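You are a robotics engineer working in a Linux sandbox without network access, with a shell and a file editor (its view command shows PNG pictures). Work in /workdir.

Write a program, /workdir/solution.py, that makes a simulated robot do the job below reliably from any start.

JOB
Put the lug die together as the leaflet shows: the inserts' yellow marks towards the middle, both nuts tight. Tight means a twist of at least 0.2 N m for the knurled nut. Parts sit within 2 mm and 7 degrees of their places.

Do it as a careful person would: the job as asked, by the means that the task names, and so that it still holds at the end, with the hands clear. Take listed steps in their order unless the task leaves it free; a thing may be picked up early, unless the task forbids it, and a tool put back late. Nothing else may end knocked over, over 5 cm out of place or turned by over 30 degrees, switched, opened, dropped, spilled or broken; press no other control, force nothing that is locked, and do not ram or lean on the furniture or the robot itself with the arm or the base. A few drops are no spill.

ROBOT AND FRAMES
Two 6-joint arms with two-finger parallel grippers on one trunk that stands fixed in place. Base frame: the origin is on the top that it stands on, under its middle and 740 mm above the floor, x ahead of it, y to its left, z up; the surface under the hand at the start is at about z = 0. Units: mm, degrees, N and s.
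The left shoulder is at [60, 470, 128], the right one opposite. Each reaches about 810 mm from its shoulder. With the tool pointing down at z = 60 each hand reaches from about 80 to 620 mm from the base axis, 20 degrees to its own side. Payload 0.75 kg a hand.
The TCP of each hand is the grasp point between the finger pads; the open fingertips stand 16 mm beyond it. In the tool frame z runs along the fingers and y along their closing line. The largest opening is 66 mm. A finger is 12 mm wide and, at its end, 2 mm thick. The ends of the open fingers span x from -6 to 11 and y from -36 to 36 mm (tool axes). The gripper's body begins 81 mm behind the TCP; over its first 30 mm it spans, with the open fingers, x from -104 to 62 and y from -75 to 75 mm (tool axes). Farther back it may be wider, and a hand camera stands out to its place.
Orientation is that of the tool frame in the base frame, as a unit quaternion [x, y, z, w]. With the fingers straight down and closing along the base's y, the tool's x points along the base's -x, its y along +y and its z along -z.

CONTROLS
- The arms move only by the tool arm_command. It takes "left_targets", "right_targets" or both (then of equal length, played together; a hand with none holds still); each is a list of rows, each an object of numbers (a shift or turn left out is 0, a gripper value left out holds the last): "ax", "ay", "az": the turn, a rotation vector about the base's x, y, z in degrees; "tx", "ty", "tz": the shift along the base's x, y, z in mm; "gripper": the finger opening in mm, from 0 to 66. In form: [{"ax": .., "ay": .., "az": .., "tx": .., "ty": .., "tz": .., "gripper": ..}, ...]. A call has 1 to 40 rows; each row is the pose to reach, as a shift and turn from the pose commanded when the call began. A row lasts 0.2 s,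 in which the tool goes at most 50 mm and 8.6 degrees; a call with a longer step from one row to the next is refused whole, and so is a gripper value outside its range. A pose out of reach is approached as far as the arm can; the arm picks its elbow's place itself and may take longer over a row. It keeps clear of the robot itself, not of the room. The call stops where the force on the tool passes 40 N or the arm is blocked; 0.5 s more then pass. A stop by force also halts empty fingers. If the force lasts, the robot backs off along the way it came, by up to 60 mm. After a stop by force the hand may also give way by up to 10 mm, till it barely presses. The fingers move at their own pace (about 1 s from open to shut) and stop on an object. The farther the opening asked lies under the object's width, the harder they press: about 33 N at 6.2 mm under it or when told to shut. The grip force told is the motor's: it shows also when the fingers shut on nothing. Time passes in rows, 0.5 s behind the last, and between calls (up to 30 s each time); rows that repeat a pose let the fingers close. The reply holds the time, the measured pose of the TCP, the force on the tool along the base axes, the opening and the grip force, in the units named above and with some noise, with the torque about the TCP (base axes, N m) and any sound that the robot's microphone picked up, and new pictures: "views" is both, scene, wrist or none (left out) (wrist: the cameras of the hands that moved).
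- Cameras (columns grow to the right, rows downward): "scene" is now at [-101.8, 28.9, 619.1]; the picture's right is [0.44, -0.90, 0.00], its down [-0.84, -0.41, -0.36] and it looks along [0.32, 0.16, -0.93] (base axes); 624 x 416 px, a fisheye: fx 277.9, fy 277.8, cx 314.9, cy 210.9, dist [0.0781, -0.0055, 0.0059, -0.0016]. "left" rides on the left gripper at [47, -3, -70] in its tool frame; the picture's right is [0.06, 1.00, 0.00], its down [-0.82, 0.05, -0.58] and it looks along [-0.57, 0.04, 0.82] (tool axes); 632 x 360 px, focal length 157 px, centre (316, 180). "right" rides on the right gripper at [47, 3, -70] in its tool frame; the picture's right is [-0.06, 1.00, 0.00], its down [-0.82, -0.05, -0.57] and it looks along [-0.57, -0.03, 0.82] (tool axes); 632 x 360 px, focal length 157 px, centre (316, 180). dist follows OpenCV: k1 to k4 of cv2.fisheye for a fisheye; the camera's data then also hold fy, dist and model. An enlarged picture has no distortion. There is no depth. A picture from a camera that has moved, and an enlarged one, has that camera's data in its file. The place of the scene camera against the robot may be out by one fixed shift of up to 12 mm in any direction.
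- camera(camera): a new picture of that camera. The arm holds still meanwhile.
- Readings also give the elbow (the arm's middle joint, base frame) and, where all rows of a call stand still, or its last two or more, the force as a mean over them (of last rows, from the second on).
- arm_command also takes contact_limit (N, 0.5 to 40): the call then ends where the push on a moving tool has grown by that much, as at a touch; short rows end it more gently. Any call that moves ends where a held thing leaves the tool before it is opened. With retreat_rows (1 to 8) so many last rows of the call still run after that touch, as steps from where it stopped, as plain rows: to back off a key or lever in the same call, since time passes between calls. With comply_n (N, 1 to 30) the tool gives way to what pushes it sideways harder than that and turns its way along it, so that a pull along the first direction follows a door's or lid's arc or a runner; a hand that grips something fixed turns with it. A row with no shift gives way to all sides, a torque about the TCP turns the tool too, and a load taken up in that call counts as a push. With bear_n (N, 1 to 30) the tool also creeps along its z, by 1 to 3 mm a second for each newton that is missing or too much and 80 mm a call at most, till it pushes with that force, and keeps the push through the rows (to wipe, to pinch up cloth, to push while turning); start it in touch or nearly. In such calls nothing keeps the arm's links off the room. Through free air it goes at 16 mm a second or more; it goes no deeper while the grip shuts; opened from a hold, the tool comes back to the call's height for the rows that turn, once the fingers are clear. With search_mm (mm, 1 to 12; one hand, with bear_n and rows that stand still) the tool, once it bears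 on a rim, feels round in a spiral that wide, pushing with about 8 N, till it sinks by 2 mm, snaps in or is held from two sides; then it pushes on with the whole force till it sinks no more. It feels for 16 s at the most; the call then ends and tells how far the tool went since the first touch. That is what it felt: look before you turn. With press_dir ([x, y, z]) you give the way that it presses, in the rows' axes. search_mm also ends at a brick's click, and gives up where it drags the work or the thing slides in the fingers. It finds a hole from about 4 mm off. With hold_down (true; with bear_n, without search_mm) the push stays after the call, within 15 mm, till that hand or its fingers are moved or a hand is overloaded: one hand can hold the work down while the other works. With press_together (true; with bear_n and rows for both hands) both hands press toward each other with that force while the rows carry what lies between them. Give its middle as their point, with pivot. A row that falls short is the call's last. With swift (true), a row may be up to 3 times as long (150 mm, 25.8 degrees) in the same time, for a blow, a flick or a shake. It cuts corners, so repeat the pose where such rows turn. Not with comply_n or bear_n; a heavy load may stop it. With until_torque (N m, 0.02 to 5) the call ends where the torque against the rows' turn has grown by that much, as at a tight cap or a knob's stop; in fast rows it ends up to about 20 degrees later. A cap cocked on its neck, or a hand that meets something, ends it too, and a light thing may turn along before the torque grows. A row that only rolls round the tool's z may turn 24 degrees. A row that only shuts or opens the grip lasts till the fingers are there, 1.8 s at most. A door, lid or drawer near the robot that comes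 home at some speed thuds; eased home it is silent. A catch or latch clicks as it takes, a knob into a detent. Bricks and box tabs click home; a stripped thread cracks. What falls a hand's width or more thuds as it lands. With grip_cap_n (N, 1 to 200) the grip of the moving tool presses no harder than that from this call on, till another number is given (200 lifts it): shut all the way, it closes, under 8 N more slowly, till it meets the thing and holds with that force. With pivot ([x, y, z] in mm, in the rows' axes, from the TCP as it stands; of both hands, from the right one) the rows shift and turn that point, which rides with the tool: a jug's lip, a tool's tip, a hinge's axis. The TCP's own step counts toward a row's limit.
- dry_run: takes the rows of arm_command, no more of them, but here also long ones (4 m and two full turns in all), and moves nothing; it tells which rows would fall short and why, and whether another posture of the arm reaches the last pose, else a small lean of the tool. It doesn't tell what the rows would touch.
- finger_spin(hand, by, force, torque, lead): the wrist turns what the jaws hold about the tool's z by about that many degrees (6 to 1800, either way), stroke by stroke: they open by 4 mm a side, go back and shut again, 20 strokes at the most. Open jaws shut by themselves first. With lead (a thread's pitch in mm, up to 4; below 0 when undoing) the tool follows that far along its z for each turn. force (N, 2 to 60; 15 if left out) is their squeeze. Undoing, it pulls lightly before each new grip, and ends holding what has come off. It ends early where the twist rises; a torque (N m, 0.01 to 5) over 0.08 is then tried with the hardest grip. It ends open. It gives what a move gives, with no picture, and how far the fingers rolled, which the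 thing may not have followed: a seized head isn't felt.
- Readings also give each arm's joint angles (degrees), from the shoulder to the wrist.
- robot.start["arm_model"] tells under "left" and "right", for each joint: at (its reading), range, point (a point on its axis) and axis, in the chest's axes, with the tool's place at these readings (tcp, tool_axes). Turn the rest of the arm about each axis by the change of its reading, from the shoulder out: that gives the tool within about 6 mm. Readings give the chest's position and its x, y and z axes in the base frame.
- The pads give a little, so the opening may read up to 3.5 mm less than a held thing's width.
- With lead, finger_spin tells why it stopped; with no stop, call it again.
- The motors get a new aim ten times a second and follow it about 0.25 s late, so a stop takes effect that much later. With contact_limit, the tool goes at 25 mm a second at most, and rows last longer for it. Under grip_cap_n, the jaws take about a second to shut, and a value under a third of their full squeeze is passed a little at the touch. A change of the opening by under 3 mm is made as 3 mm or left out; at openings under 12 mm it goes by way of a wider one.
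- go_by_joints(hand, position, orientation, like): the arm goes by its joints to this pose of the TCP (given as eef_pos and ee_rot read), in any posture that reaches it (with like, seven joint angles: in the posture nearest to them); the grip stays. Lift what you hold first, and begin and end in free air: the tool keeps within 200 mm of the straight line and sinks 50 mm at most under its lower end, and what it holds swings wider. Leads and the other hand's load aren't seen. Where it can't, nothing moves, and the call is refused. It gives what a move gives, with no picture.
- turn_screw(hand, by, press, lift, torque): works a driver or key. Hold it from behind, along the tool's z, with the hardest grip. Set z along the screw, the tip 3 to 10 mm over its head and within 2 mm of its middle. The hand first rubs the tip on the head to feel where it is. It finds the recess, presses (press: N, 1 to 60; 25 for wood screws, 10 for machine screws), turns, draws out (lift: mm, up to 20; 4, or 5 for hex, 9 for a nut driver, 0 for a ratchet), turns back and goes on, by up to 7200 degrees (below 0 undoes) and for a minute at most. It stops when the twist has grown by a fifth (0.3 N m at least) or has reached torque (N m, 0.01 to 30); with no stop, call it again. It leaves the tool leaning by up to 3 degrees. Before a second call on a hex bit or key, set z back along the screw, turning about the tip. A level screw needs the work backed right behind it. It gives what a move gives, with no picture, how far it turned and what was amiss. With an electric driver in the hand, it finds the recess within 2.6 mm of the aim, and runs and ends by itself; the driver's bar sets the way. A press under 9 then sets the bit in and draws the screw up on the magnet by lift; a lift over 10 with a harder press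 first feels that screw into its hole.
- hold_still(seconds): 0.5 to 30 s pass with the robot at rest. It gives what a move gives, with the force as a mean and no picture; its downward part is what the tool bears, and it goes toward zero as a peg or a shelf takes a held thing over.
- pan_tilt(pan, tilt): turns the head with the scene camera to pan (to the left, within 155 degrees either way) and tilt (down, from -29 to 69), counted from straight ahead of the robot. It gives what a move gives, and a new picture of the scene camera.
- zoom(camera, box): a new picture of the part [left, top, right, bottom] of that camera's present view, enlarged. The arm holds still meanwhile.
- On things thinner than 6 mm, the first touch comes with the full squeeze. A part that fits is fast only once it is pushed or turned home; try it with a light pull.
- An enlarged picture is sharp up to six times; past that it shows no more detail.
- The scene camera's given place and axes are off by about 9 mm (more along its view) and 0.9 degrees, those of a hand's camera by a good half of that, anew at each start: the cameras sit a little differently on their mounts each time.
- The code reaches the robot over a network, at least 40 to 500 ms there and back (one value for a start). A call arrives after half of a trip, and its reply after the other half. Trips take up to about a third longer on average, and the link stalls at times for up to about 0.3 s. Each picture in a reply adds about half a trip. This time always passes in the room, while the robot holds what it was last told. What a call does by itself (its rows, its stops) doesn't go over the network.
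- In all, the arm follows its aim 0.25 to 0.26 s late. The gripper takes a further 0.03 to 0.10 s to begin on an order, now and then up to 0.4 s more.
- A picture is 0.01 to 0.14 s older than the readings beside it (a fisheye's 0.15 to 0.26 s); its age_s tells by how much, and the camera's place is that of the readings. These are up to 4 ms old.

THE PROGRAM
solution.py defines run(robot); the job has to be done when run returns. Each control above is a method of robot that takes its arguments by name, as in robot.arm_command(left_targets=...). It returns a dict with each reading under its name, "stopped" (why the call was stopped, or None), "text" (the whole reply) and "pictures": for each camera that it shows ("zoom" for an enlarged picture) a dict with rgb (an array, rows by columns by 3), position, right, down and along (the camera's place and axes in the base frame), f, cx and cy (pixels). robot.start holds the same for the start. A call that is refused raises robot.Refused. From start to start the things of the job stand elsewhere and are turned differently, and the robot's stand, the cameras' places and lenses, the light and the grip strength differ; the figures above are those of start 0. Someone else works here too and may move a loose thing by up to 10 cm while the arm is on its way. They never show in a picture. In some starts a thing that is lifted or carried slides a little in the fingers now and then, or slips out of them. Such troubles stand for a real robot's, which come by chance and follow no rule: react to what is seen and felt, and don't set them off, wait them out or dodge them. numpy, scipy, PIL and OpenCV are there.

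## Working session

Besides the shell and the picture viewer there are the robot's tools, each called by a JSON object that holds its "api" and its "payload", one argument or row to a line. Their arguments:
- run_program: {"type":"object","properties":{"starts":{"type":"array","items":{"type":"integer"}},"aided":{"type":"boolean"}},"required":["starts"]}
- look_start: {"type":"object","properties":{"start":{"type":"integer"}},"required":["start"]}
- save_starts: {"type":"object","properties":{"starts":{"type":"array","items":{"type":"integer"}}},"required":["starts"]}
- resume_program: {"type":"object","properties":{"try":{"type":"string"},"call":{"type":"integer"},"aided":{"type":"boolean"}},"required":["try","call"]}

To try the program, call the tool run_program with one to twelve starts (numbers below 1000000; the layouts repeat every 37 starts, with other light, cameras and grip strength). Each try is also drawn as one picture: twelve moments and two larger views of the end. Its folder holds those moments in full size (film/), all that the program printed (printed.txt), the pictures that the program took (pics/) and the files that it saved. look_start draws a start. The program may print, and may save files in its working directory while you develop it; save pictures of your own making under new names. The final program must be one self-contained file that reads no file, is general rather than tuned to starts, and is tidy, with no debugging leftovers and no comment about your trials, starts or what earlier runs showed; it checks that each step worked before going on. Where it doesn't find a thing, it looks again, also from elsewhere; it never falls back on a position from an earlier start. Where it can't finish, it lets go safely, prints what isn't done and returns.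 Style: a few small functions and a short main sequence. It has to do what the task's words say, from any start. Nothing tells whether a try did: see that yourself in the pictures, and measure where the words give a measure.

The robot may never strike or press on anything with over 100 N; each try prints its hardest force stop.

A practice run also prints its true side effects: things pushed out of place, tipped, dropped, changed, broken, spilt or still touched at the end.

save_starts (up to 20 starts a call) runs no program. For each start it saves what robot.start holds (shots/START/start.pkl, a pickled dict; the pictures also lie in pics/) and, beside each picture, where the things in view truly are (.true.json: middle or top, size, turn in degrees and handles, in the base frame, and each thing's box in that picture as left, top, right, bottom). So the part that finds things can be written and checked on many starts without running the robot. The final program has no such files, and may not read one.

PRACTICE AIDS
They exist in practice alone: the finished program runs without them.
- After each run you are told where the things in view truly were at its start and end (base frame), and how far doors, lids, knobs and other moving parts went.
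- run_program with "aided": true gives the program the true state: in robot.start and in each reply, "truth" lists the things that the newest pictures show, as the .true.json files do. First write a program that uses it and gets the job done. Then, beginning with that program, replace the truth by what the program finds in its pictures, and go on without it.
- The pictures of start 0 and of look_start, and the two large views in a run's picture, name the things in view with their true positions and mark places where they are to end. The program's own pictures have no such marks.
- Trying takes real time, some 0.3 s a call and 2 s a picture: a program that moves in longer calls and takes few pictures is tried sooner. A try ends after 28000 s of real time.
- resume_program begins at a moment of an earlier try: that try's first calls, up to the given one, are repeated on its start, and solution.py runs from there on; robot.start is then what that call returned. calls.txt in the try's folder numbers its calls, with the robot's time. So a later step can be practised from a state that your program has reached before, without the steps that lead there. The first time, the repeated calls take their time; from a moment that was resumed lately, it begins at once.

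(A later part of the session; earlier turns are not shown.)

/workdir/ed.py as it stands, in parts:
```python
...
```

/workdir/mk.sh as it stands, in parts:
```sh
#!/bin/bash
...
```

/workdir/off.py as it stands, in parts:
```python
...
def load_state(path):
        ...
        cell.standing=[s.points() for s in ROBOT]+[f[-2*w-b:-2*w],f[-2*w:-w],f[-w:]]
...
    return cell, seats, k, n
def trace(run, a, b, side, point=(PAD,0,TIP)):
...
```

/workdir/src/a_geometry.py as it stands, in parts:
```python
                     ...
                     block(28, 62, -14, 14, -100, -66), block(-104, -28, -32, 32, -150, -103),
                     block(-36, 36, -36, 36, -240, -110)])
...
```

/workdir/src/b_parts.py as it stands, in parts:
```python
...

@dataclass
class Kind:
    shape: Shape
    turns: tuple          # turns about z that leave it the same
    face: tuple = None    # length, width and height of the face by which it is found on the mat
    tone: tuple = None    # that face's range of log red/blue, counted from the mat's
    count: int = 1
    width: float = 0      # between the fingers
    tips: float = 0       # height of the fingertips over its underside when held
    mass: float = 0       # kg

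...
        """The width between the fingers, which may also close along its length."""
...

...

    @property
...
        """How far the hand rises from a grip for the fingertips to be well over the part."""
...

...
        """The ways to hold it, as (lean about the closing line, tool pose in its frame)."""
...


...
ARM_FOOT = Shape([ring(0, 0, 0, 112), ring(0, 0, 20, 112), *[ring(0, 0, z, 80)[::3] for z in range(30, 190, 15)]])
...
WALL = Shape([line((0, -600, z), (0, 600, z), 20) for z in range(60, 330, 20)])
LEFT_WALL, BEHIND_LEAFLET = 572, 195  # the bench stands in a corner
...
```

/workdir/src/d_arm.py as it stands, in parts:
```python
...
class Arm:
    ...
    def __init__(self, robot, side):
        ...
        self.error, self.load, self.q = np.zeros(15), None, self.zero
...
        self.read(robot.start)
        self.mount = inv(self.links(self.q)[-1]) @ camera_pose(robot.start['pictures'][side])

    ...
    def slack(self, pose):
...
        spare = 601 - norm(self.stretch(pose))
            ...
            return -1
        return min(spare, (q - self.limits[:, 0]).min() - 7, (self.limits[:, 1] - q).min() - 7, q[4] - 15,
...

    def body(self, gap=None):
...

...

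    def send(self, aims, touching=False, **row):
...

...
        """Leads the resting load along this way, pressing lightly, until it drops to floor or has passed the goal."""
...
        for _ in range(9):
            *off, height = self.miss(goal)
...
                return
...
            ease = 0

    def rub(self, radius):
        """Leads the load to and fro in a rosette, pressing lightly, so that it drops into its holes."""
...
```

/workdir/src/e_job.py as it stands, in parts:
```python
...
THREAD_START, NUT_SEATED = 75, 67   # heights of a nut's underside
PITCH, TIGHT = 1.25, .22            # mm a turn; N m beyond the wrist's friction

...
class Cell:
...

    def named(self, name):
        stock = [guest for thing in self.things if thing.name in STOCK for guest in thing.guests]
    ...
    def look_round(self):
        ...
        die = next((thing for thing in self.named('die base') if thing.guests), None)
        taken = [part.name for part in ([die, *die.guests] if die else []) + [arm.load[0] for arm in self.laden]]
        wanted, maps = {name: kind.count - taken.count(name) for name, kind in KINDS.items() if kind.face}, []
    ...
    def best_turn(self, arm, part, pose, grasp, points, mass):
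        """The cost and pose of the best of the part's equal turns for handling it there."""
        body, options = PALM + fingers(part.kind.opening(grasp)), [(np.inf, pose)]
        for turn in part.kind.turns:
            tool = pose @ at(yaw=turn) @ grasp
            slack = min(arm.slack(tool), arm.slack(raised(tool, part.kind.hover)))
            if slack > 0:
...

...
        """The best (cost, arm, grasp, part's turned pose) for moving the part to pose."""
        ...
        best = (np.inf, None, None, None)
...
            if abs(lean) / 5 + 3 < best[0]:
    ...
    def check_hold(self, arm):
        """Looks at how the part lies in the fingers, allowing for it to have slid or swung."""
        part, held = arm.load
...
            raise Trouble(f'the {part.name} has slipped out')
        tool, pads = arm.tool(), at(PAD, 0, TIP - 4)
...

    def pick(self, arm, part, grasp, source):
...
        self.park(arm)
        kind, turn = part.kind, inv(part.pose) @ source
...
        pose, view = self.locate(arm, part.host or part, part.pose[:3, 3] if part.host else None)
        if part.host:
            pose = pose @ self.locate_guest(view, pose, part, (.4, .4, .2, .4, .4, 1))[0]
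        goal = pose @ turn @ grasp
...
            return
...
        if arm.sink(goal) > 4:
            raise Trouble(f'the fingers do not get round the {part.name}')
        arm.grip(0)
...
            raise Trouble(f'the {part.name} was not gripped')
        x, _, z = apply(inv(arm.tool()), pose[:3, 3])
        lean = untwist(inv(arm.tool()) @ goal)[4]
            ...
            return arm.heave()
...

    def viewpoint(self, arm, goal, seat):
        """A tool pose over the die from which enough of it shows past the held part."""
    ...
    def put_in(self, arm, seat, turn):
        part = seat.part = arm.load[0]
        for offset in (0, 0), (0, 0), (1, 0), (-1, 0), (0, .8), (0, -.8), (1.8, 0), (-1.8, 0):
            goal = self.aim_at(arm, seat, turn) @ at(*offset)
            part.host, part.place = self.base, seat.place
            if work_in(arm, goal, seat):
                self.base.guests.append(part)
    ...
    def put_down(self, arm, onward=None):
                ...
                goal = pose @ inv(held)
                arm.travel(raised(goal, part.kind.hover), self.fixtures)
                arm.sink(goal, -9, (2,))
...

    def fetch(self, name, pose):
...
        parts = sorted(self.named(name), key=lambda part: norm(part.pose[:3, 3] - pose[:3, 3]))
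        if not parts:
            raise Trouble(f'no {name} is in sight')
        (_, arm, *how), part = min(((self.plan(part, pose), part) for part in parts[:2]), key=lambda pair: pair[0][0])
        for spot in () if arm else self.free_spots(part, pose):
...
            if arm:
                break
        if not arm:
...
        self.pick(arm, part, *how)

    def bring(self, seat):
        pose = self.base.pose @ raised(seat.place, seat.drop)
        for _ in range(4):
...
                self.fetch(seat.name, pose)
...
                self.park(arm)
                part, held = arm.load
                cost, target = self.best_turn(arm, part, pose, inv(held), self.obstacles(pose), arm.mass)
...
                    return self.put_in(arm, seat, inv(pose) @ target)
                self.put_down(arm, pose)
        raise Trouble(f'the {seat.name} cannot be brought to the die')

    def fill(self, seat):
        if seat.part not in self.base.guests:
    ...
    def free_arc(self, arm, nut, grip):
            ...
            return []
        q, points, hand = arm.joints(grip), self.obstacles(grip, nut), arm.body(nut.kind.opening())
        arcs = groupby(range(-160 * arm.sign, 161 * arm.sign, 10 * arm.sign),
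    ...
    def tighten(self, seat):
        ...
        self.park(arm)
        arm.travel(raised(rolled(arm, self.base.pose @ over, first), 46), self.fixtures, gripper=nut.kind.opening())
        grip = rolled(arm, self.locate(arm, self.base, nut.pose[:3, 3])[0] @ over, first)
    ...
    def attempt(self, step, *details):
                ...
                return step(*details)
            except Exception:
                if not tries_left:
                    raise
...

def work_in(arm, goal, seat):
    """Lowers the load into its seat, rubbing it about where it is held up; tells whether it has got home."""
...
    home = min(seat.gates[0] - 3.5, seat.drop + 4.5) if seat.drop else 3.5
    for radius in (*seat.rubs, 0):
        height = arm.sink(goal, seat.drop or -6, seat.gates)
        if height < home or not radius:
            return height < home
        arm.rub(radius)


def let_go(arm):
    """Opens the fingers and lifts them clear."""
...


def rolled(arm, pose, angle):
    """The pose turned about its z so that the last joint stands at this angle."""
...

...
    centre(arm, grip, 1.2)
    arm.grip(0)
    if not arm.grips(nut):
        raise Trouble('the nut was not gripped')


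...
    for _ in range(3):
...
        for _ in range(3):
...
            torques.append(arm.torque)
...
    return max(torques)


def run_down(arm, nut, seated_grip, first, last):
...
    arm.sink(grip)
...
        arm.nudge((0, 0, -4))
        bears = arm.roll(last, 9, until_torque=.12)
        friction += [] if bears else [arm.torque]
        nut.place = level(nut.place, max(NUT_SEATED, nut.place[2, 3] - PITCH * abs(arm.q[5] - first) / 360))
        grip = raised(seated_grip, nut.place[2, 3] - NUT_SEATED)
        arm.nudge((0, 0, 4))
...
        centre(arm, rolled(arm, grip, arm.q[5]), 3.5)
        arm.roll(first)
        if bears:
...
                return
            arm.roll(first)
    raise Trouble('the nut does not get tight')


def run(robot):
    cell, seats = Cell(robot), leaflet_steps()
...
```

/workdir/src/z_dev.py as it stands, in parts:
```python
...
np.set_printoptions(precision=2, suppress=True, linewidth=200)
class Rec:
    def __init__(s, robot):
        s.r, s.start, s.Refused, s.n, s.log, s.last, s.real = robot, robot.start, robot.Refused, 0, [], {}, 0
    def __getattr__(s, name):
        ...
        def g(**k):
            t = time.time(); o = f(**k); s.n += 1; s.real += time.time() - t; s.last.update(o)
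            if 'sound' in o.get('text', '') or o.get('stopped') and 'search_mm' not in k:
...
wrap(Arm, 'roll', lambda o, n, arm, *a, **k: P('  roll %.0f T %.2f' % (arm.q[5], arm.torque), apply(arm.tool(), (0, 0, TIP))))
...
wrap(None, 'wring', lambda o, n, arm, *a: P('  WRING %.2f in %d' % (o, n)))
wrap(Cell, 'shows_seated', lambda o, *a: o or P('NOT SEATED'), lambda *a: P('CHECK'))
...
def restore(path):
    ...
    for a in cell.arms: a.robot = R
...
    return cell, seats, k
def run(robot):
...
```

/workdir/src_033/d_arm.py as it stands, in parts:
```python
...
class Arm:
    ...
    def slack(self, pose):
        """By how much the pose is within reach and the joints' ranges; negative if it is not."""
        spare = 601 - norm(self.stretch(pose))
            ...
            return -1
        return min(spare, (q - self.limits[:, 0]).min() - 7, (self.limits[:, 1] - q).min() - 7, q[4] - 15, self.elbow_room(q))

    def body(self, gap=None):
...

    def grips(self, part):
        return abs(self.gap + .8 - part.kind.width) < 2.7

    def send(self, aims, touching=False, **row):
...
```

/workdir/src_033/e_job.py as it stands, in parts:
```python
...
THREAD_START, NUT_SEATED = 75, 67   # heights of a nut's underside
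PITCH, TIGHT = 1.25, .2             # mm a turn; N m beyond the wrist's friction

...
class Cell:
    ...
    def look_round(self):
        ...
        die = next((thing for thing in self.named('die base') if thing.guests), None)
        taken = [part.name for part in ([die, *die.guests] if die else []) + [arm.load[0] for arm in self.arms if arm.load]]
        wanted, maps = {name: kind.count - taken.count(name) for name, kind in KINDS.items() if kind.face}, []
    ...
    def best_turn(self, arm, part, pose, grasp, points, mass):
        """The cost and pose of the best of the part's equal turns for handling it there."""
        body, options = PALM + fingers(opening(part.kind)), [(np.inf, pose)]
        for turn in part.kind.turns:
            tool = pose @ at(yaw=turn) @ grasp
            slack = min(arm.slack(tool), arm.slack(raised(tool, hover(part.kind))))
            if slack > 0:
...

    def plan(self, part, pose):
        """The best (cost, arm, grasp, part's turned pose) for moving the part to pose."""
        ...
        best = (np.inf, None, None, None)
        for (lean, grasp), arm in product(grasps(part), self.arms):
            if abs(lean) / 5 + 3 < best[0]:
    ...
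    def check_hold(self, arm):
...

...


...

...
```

```bash
cd /workdir
python3 - <<'E'
from ed import *
# ---- parts
rep(B,"""    mass: float = 0       # kg
""","""    mass: float = 0       # kg

    def span(self, grasp):
        \"\"\"The width between the fingers, which may also close along its length.\"\"\"
        return self.width if abs(grasp[1, 1]) > .5 else self.face[0]

    def opening(self, grasp=DOWN):
        return min(66., max(13., self.span(grasp) + 10.))

    @property
    def hover(self):
        \"\"\"How far the hand rises from a grip for the fingertips to be well over the part.\"\"\"
        return self.shape.points()[:, 2].max() - self.tips + 24

    def grasps(self, crosswise):
        \"\"\"The ways to hold it, as (lean about the closing line, tool pose in its frame).\"\"\"
        spins = HALF_TURN if self.turns is ONE_WAY else ONE_WAY
        if crosswise and self.turns is not ROUND and self.face[0] < 50:
            spins = range(0, 360, 90)
        for lean, spin in product((0, 15, -15, 30, -30), spins):
            lift = 5.5 * abs(np.sin(np.radians(lean))) * (self.tips > 0)
            yield lean, at(z=self.tips + lift, yaw=spin) @ frame(turn=(0, lean, 0)) @ DOWN @ at(-PAD, 0, -TIP)
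""")
rep(B,"WALL = Shape(","""KEEP_OUT = Shape([ring(0, 0, z, np.interp(z, (30, 150), (130, 80)))[::4] for z in range(0, 190, 15)])  # round an arm's foot
WALL = Shape(""")
# ---- arm
rep(D,"        self.read(robot.start)\n","        self.keep_out = apply(level(frame(self.pivots[0])), KEEP_OUT.points())\n        self.read(robot.start)\n")
rep(D,'''"""By how much the pose is within reach and the joints' ranges; negative if it is not."""''','''"""By how much the pose is within reach, the joints' ranges and the arm's own limits; negative if it is not."""''')
rep(D,"""        return min(spare, (q - self.limits[:, 0]).min() - 7, (self.limits[:, 1] - q).min() - 7, q[4] - 15, self.elbow_room(q))
""","""        return min(spare, (q - self.limits[:, 0]).min() - 7, (self.limits[:, 1] - q).min() - 7, q[4] - 15,
                   self.elbow_room(q), OPEN_HAND.distance(apply(inv(self.links(q)[-1]), self.keep_out)))
""")
rep(A,"""                     block(-36, 36, -36, 36, -240, -110)])
""","""                     block(-36, 36, -36, 36, -240, -110)])
OPEN_HAND = PALM + fingers(66)
""")
rep(D,"""    def grips(self, part):
        return abs(self.gap + .8 - part.kind.width) < 2.7
""","""    def grips(self, part, grasp=DOWN):
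        return abs(self.gap + .8 - part.kind.span(grasp)) < 2.7
""")
rep(D,"    def rub(self, radius):","""    def slide(self, goal, way, floor):
        \"\"\"Leads the resting load along this way, pressing lightly, until it drops to floor or has passed the goal.\"\"\"
        ease = max(0, self.pressing() - 4) / 2.2
        for _ in range(9):
            *off, height = self.miss(goal)
            if height < floor or off @ way > 1.2:
                return
            self.nudge(np.r_[1.5 * way - .5 * (off - off @ way * way), ease])
            ease = 0

    def rub(self, radius):""")
# ---- job
sub(E,"@dataclass\nclass Seat","LOOSE =",'''@dataclass
class Seat:
    name: str
    place: np.ndarray     # in the base's frame
    ledges: tuple         # heights of the part's underside at which it can catch on the die, highest first
    rubs: tuple = ()      # how widely it may be rubbed about where it catches
    guide: 'Seat' = None  # the seat of the part that has the hole for it
    drop: float = 0       # from how far over its place it is let go; nought: when it rests
    aside: float = 0      # how far short of its place, along its x, it comes down to be slid in
    part: Thing = None

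    @property
    def gates(self):
        return np.array(self.ledges) - self.place[2, 3]


def leaflet_steps():
    wide, studs = (4, 6, 8) * 3, (STUD_TIP, STUD_SHOULDER)
    ejector = Seat('ejector plate', at(z=BASE_TOP), (51,), wide)
    runner = Seat('runner block', at(z=51 + POCKET), (65,), drop=2)
    inserts = [Seat('insert', at(yaw=yaw) @ at(-26.5, 0, 51 + POCKET), (71,), (2, 3, 3), aside=5) for yaw in HALF_TURN]
    return [*[Seat('rail', at(63 * s, 0, BASE_TOP), studs, wide) for s in BOTH], ejector,
            *[Seat('ejector pin', at(x, y, 20), (27,), guide=ejector, drop=2) for x, y in PIN_PLACES],
            *[Seat('spring', at(40.5 * s, 0, 27), (51,), drop=16) for s in BOTH],
            Seat('holder plate', at(z=51), studs, wide), runner, *inserts,
            Seat('sprue cone', at(z=64), (74,), guide=runner, drop=2),
            *[Seat('core pin', insert.place @ at(0, 4.4, 4), (71,), guide=insert, drop=2) for insert in inserts],
            *[Seat('washer', at(63 * s, 0, 65), (STUD_TIP,), drop=11) for s in BOTH],
            *[Seat('nut', at(63 * s, 0, THREAD_START), (STUD_TIP,), wide) for s in BOTH]]


''')
rep(E,"PALM + fingers(opening(part.kind)), [(np.inf, pose)]","PALM + fingers(part.kind.opening(grasp)), [(np.inf, pose)]")
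rep(E,"arm.slack(raised(tool, hover(part.kind)))","arm.slack(raised(tool, part.kind.hover))")
rep(E,"def plan(self, part, pose):","def plan(self, part, pose, crosswise=False):")
rep(E,"product(grasps(part), self.arms)","product(part.kind.grasps(crosswise), self.arms)")
rep(E,"""        if not arm.grips(part):
            raise Trouble(f'the {part.name} has slipped out')""","""        if not arm.grips(part, held):
            raise Trouble(f'the {part.name} has slipped out')""")
sub(E,"    def pick(self","        x, _, z = apply",'''    def pick(self, arm, part, grasp, source):
        """Takes the part up, unless a close look shows that this grasp is out of reach."""
        self.park(arm)
        kind, turn = part.kind, inv(part.pose) @ source
        arm.travel(raised(source @ grasp, kind.hover), self.fixtures, gripper=kind.opening(grasp))
        pose, view = self.locate(arm, part.host or part, part.pose[:3, 3] if part.host else None)
        if part.host:
            pose = pose @ self.locate_guest(view, pose, part, (.4, .4, .2, .4, .4, 1))[0]
        goal = pose @ turn @ grasp
        if arm.slack(goal) < -3:
            return
        arm.move(raised(goal, kind.hover - 6))
        if arm.sink(goal) > 4:
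            raise Trouble(f'the fingers do not get round the {part.name}')
        arm.grip(0)
        if not arm.grips(part, grasp):
            raise Trouble(f'the {part.name} was not gripped')
''')
rep(E,"        arm.lift(hover(kind))\n\n    def viewpoint","        arm.lift(kind.hover)\n\n    def viewpoint")
rep(E,"""            arm.move(raised(goal, max(seat.gates[0] + 12, arm.miss(goal)[2])))
            part.host, part.place = self.base, seat.place
""","""            part.host, part.place = self.base, seat.place
""")
rep(E,"raised(goal, hover(part.kind)), self.fixtures)","raised(goal, part.kind.hover), self.fixtures)")
sub(E,"    def fetch(self","    def fill(self",'''    def fetch(self, name, pose):
        """Picks up the part that is easiest to bring to pose, if need be by way of the mat."""
        parts = sorted(self.named(name), key=lambda part: norm(part.pose[:3, 3] - pose[:3, 3]))
        if not parts:
            raise Trouble(f'no {name} is in sight')
        (_, arm, *how), part = min(((self.plan(part, pose), part) for part in parts[:2]), key=lambda pair: pair[0][0])
        for spot in () if arm else self.free_spots(part, pose):
            _, arm, *how = self.plan(part, spot, crosswise=True)
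            if arm:
                break
        if not arm:
            raise Trouble(f'the {name} is out of reach')
        self.pick(arm, part, *how)

    def bring(self, seat):
        pose = self.base.pose @ raised(seat.place, seat.drop)
        for _ in range(4):
            if not self.laden:
                self.fetch(seat.name, pose)
            for arm in self.laden:
                self.park(arm)
                part, held = arm.load
                cost, target = self.best_turn(arm, part, pose, inv(held), self.obstacles(pose), arm.mass)
                if cost < AWKWARD + 10 and part.kind.span(held) == part.kind.width:
                    return self.put_in(arm, seat, inv(pose) @ target)
                self.put_down(arm, pose)
        raise Trouble(f'the {seat.name} cannot be brought to the die')

''')
rep(E,"    def named(self, name):","""    @property
    def laden(self):
        return [arm for arm in self.arms if arm.load]

    def named(self, name):""")
rep(E,"[arm.load[0] for arm in self.arms if arm.load]]","[arm.load[0] for arm in self.laden]]")
rep(E,"""        for arm in self.arms:
            if arm.load:
                self.put_down(arm)
""","""        for arm in self.laden:
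            self.put_down(arm)
""")
rep(E,"arm.body(opening(nut.kind))","arm.body(nut.kind.opening())")
rep(E,"gripper=opening(nut.kind))","gripper=nut.kind.opening())")
rep(E,"""                part = arm.load[0]
                if not arm.grips(part):
""","""                part, held = arm.load
                if not arm.grips(part, held):
""")
sub(E,"def opening(kind):","def rolled(",'''def work_in(arm, goal, seat):
    """Lowers the load into its seat, rubbing it about where it is held up; tells whether it has got home."""
    way = (goal @ arm.load[1])[:2, 0]
    start = at(*way * -seat.aside) @ goal
    arm.move(raised(start, max(seat.gates[0] + 12, arm.miss(goal)[2])))
    if seat.aside:
        arm.sink(start, seat.gates[0] - 3, seat.gates)
        arm.slide(goal, way, seat.gates[0] - 2)
    home = min(seat.gates[0] - 3.5, seat.drop + 4.5) if seat.drop else 3.5
    for radius in (*seat.rubs, 0):
        height = arm.sink(goal, seat.drop or -6, seat.gates)
        if height < home or not radius:
            return height < home
        arm.rub(radius)


def let_go(arm):
    """Opens the fingers and lifts them clear."""
    (part, held), arm.load = arm.load, None
    arm.grip(part.kind.opening(held))
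    arm.lift(part.kind.hover)


''')
sub(E,"def wring(arm):","def run(robot)",'''def take_nut(arm, nut, grip):
    centre(arm, grip, 1.2)
    arm.grip(0)
    if not arm.grips(nut):
        raise Trouble('the nut was not gripped')


def wring(arm, nut, grip):
    """Twists the nut on in short steps, from three grips spread over a tooth of its knurl; gives the top torque."""
    torques = []
    for _ in range(3):
        take_nut(arm, nut, rolled(arm, grip, arm.q[5]) @ at(-2))
        for _ in range(3):
            arm.roll(arm.q[5] - 4.5 * arm.sign)
            torques.append(arm.torque)
        arm.grip(nut.kind.opening())
    return max(torques)


def run_down(arm, nut, seated_grip, first, last):
    """Strokes from the wrist angle first to last, until the nut bears and then takes the full twist."""
    friction, grip = [.05], raised(seated_grip, nut.place[2, 3] - NUT_SEATED)
    arm.sink(grip)
    for _ in range(3500 // abs(last - first) + 6):
        take_nut(arm, nut, grip)
        arm.nudge((0, 0, -4))
        bears = arm.roll(last, 9, until_torque=.12)
        friction += [] if bears else [arm.torque]
        nut.place = level(nut.place, max(NUT_SEATED, nut.place[2, 3] - PITCH * abs(arm.q[5] - first) / 360))
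        grip = raised(seated_grip, nut.place[2, 3] - NUT_SEATED)
        arm.nudge((0, 0, 4))
        arm.grip(nut.kind.opening())
        centre(arm, rolled(arm, grip, arm.q[5]), 3.5)
        arm.roll(first)
        if bears:
            if wring(arm, nut, grip) > TIGHT + np.median(friction):
                return
            arm.roll(first)
    raise Trouble('the nut does not get tight')


''')
rep(E,"PITCH, TIGHT = 1.25, .2             # mm","PITCH, TIGHT = 1.25, .22            # mm")
rep(Z,"wrap(None, 'wring', lambda o, n, arm: P(","wrap(Arm, 'slide', lambda o, n, arm, goal, way, floor: P(f'  slide in {n}', miss(arm, goal), 'along %.1f' % (arm.miss(goal)[:2] @ way), 'F', R.last[arm.side + '_wrist_force']))\nwrap(None, 'wring', lambda o, n, arm, *a: P(")
rep(Z,"    for seat, new in zip(seats, leaflet_steps()): seat.ledges, seat.drop = new.ledges, new.drop\n","""    for a in cell.arms: a.keep_out = apply(level(frame(a.pivots[0])), KEEP_OUT.points())
    old, seats = seats, leaflet_steps()
    for seat, was in zip(seats, old): seat.part, seat.place = was.part, was.place
""")
rep('off.py',"    for a in cell.arms: a.robot = cell.robot\n","    for a in cell.arms: a.robot = cell.robot; a.keep_out = apply(level(frame(a.pivots[0])), KEEP_OUT.points())\n")
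E
grep -n "opening(\|hover(\|grasps(" src/*.py | grep -v "\.opening(\|def "; cat > pl2.py <<'E'
from off import *
cell,seats,k,n=load_state('runs/033_start53/state12.pkl'); print(cell.arms[0].pivots[0],cell.arms[0].error)
part=cell.named('insert')[0]; pose=cell.base.pose@seats[12].place
for xy in ((169,352),(169,357),(161,347)):
    part.place=at(*xy,0,-164.5); t=time.time(); r=cell.plan(part,pose); print(xy,r[0],r[1])
    for spot in cell.free_spots(part,pose):
        c,arm,g,s=cell.plan(part,spot,True)
        if arm: print(' via',untwist(spot),c,arm.side,part.kind.span(g),arm.joints(s@g).round(),arm.slack(s@g)); break
    print(time.time()-t)
E
python3 pl2.py
```

```text
src/e_job.py:165:        for (lean, grasp), arm in product(part.kind.grasps(crosswise), self.arms):
[ 60.1 470.1  79.9] [ 2.58  0.2   0.02 -2.97  0.55  3.18  1.66 -0.26 -3.26  0.35  0.1  -0.1  15.54 -1.22 -0.08]
(169, 352) inf None
 via [100.   0.   0.   0.   0.   0.] 21.511591126644475 left 32 [ 58.  -1. 140.  -4.  69. 167.] 0.5699564910480319
0.16072440147399902
(169, 357) inf None
 via [100.   0.   0.   0.   0.   0.] 20.548657312437165 left 32 [ 58.  -2. 141.  -5.  69. 167.] 0.9323333184693183
0.14570856094360352
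(161, 347) inf None
 via [115.   0.   0.   0.   0.   0.] 15.532909511751088 left 32 [ 61.   1. 139.  -3.  69. -11.] 8.702193497931141
1.0665559768676758
```

```bash
cd /workdir && python3 - <<'E'
from ed import *
rep(Z,"class Rec:\n","class Overtime(BaseException): pass\nT0 = time.time()\nclass Rec:\n")
rep(Z,"            t = time.time(); o = f(**k)","            if s.n > 2100 or time.time() - T0 > 5400: raise Overtime\n            t = time.time(); o = f(**k)")
rep(Z,"    except Exception:\n        P(traceback.format_exc()[-700:])","    except Overtime: P('OVERTIME'); print('overtime')\n    except Exception:\n        P(traceback.format_exc()[-700:])")
E
rm -rf src_037; cp -r src src_037; ./mk.sh 99
```

```text
1524 solution.py
```

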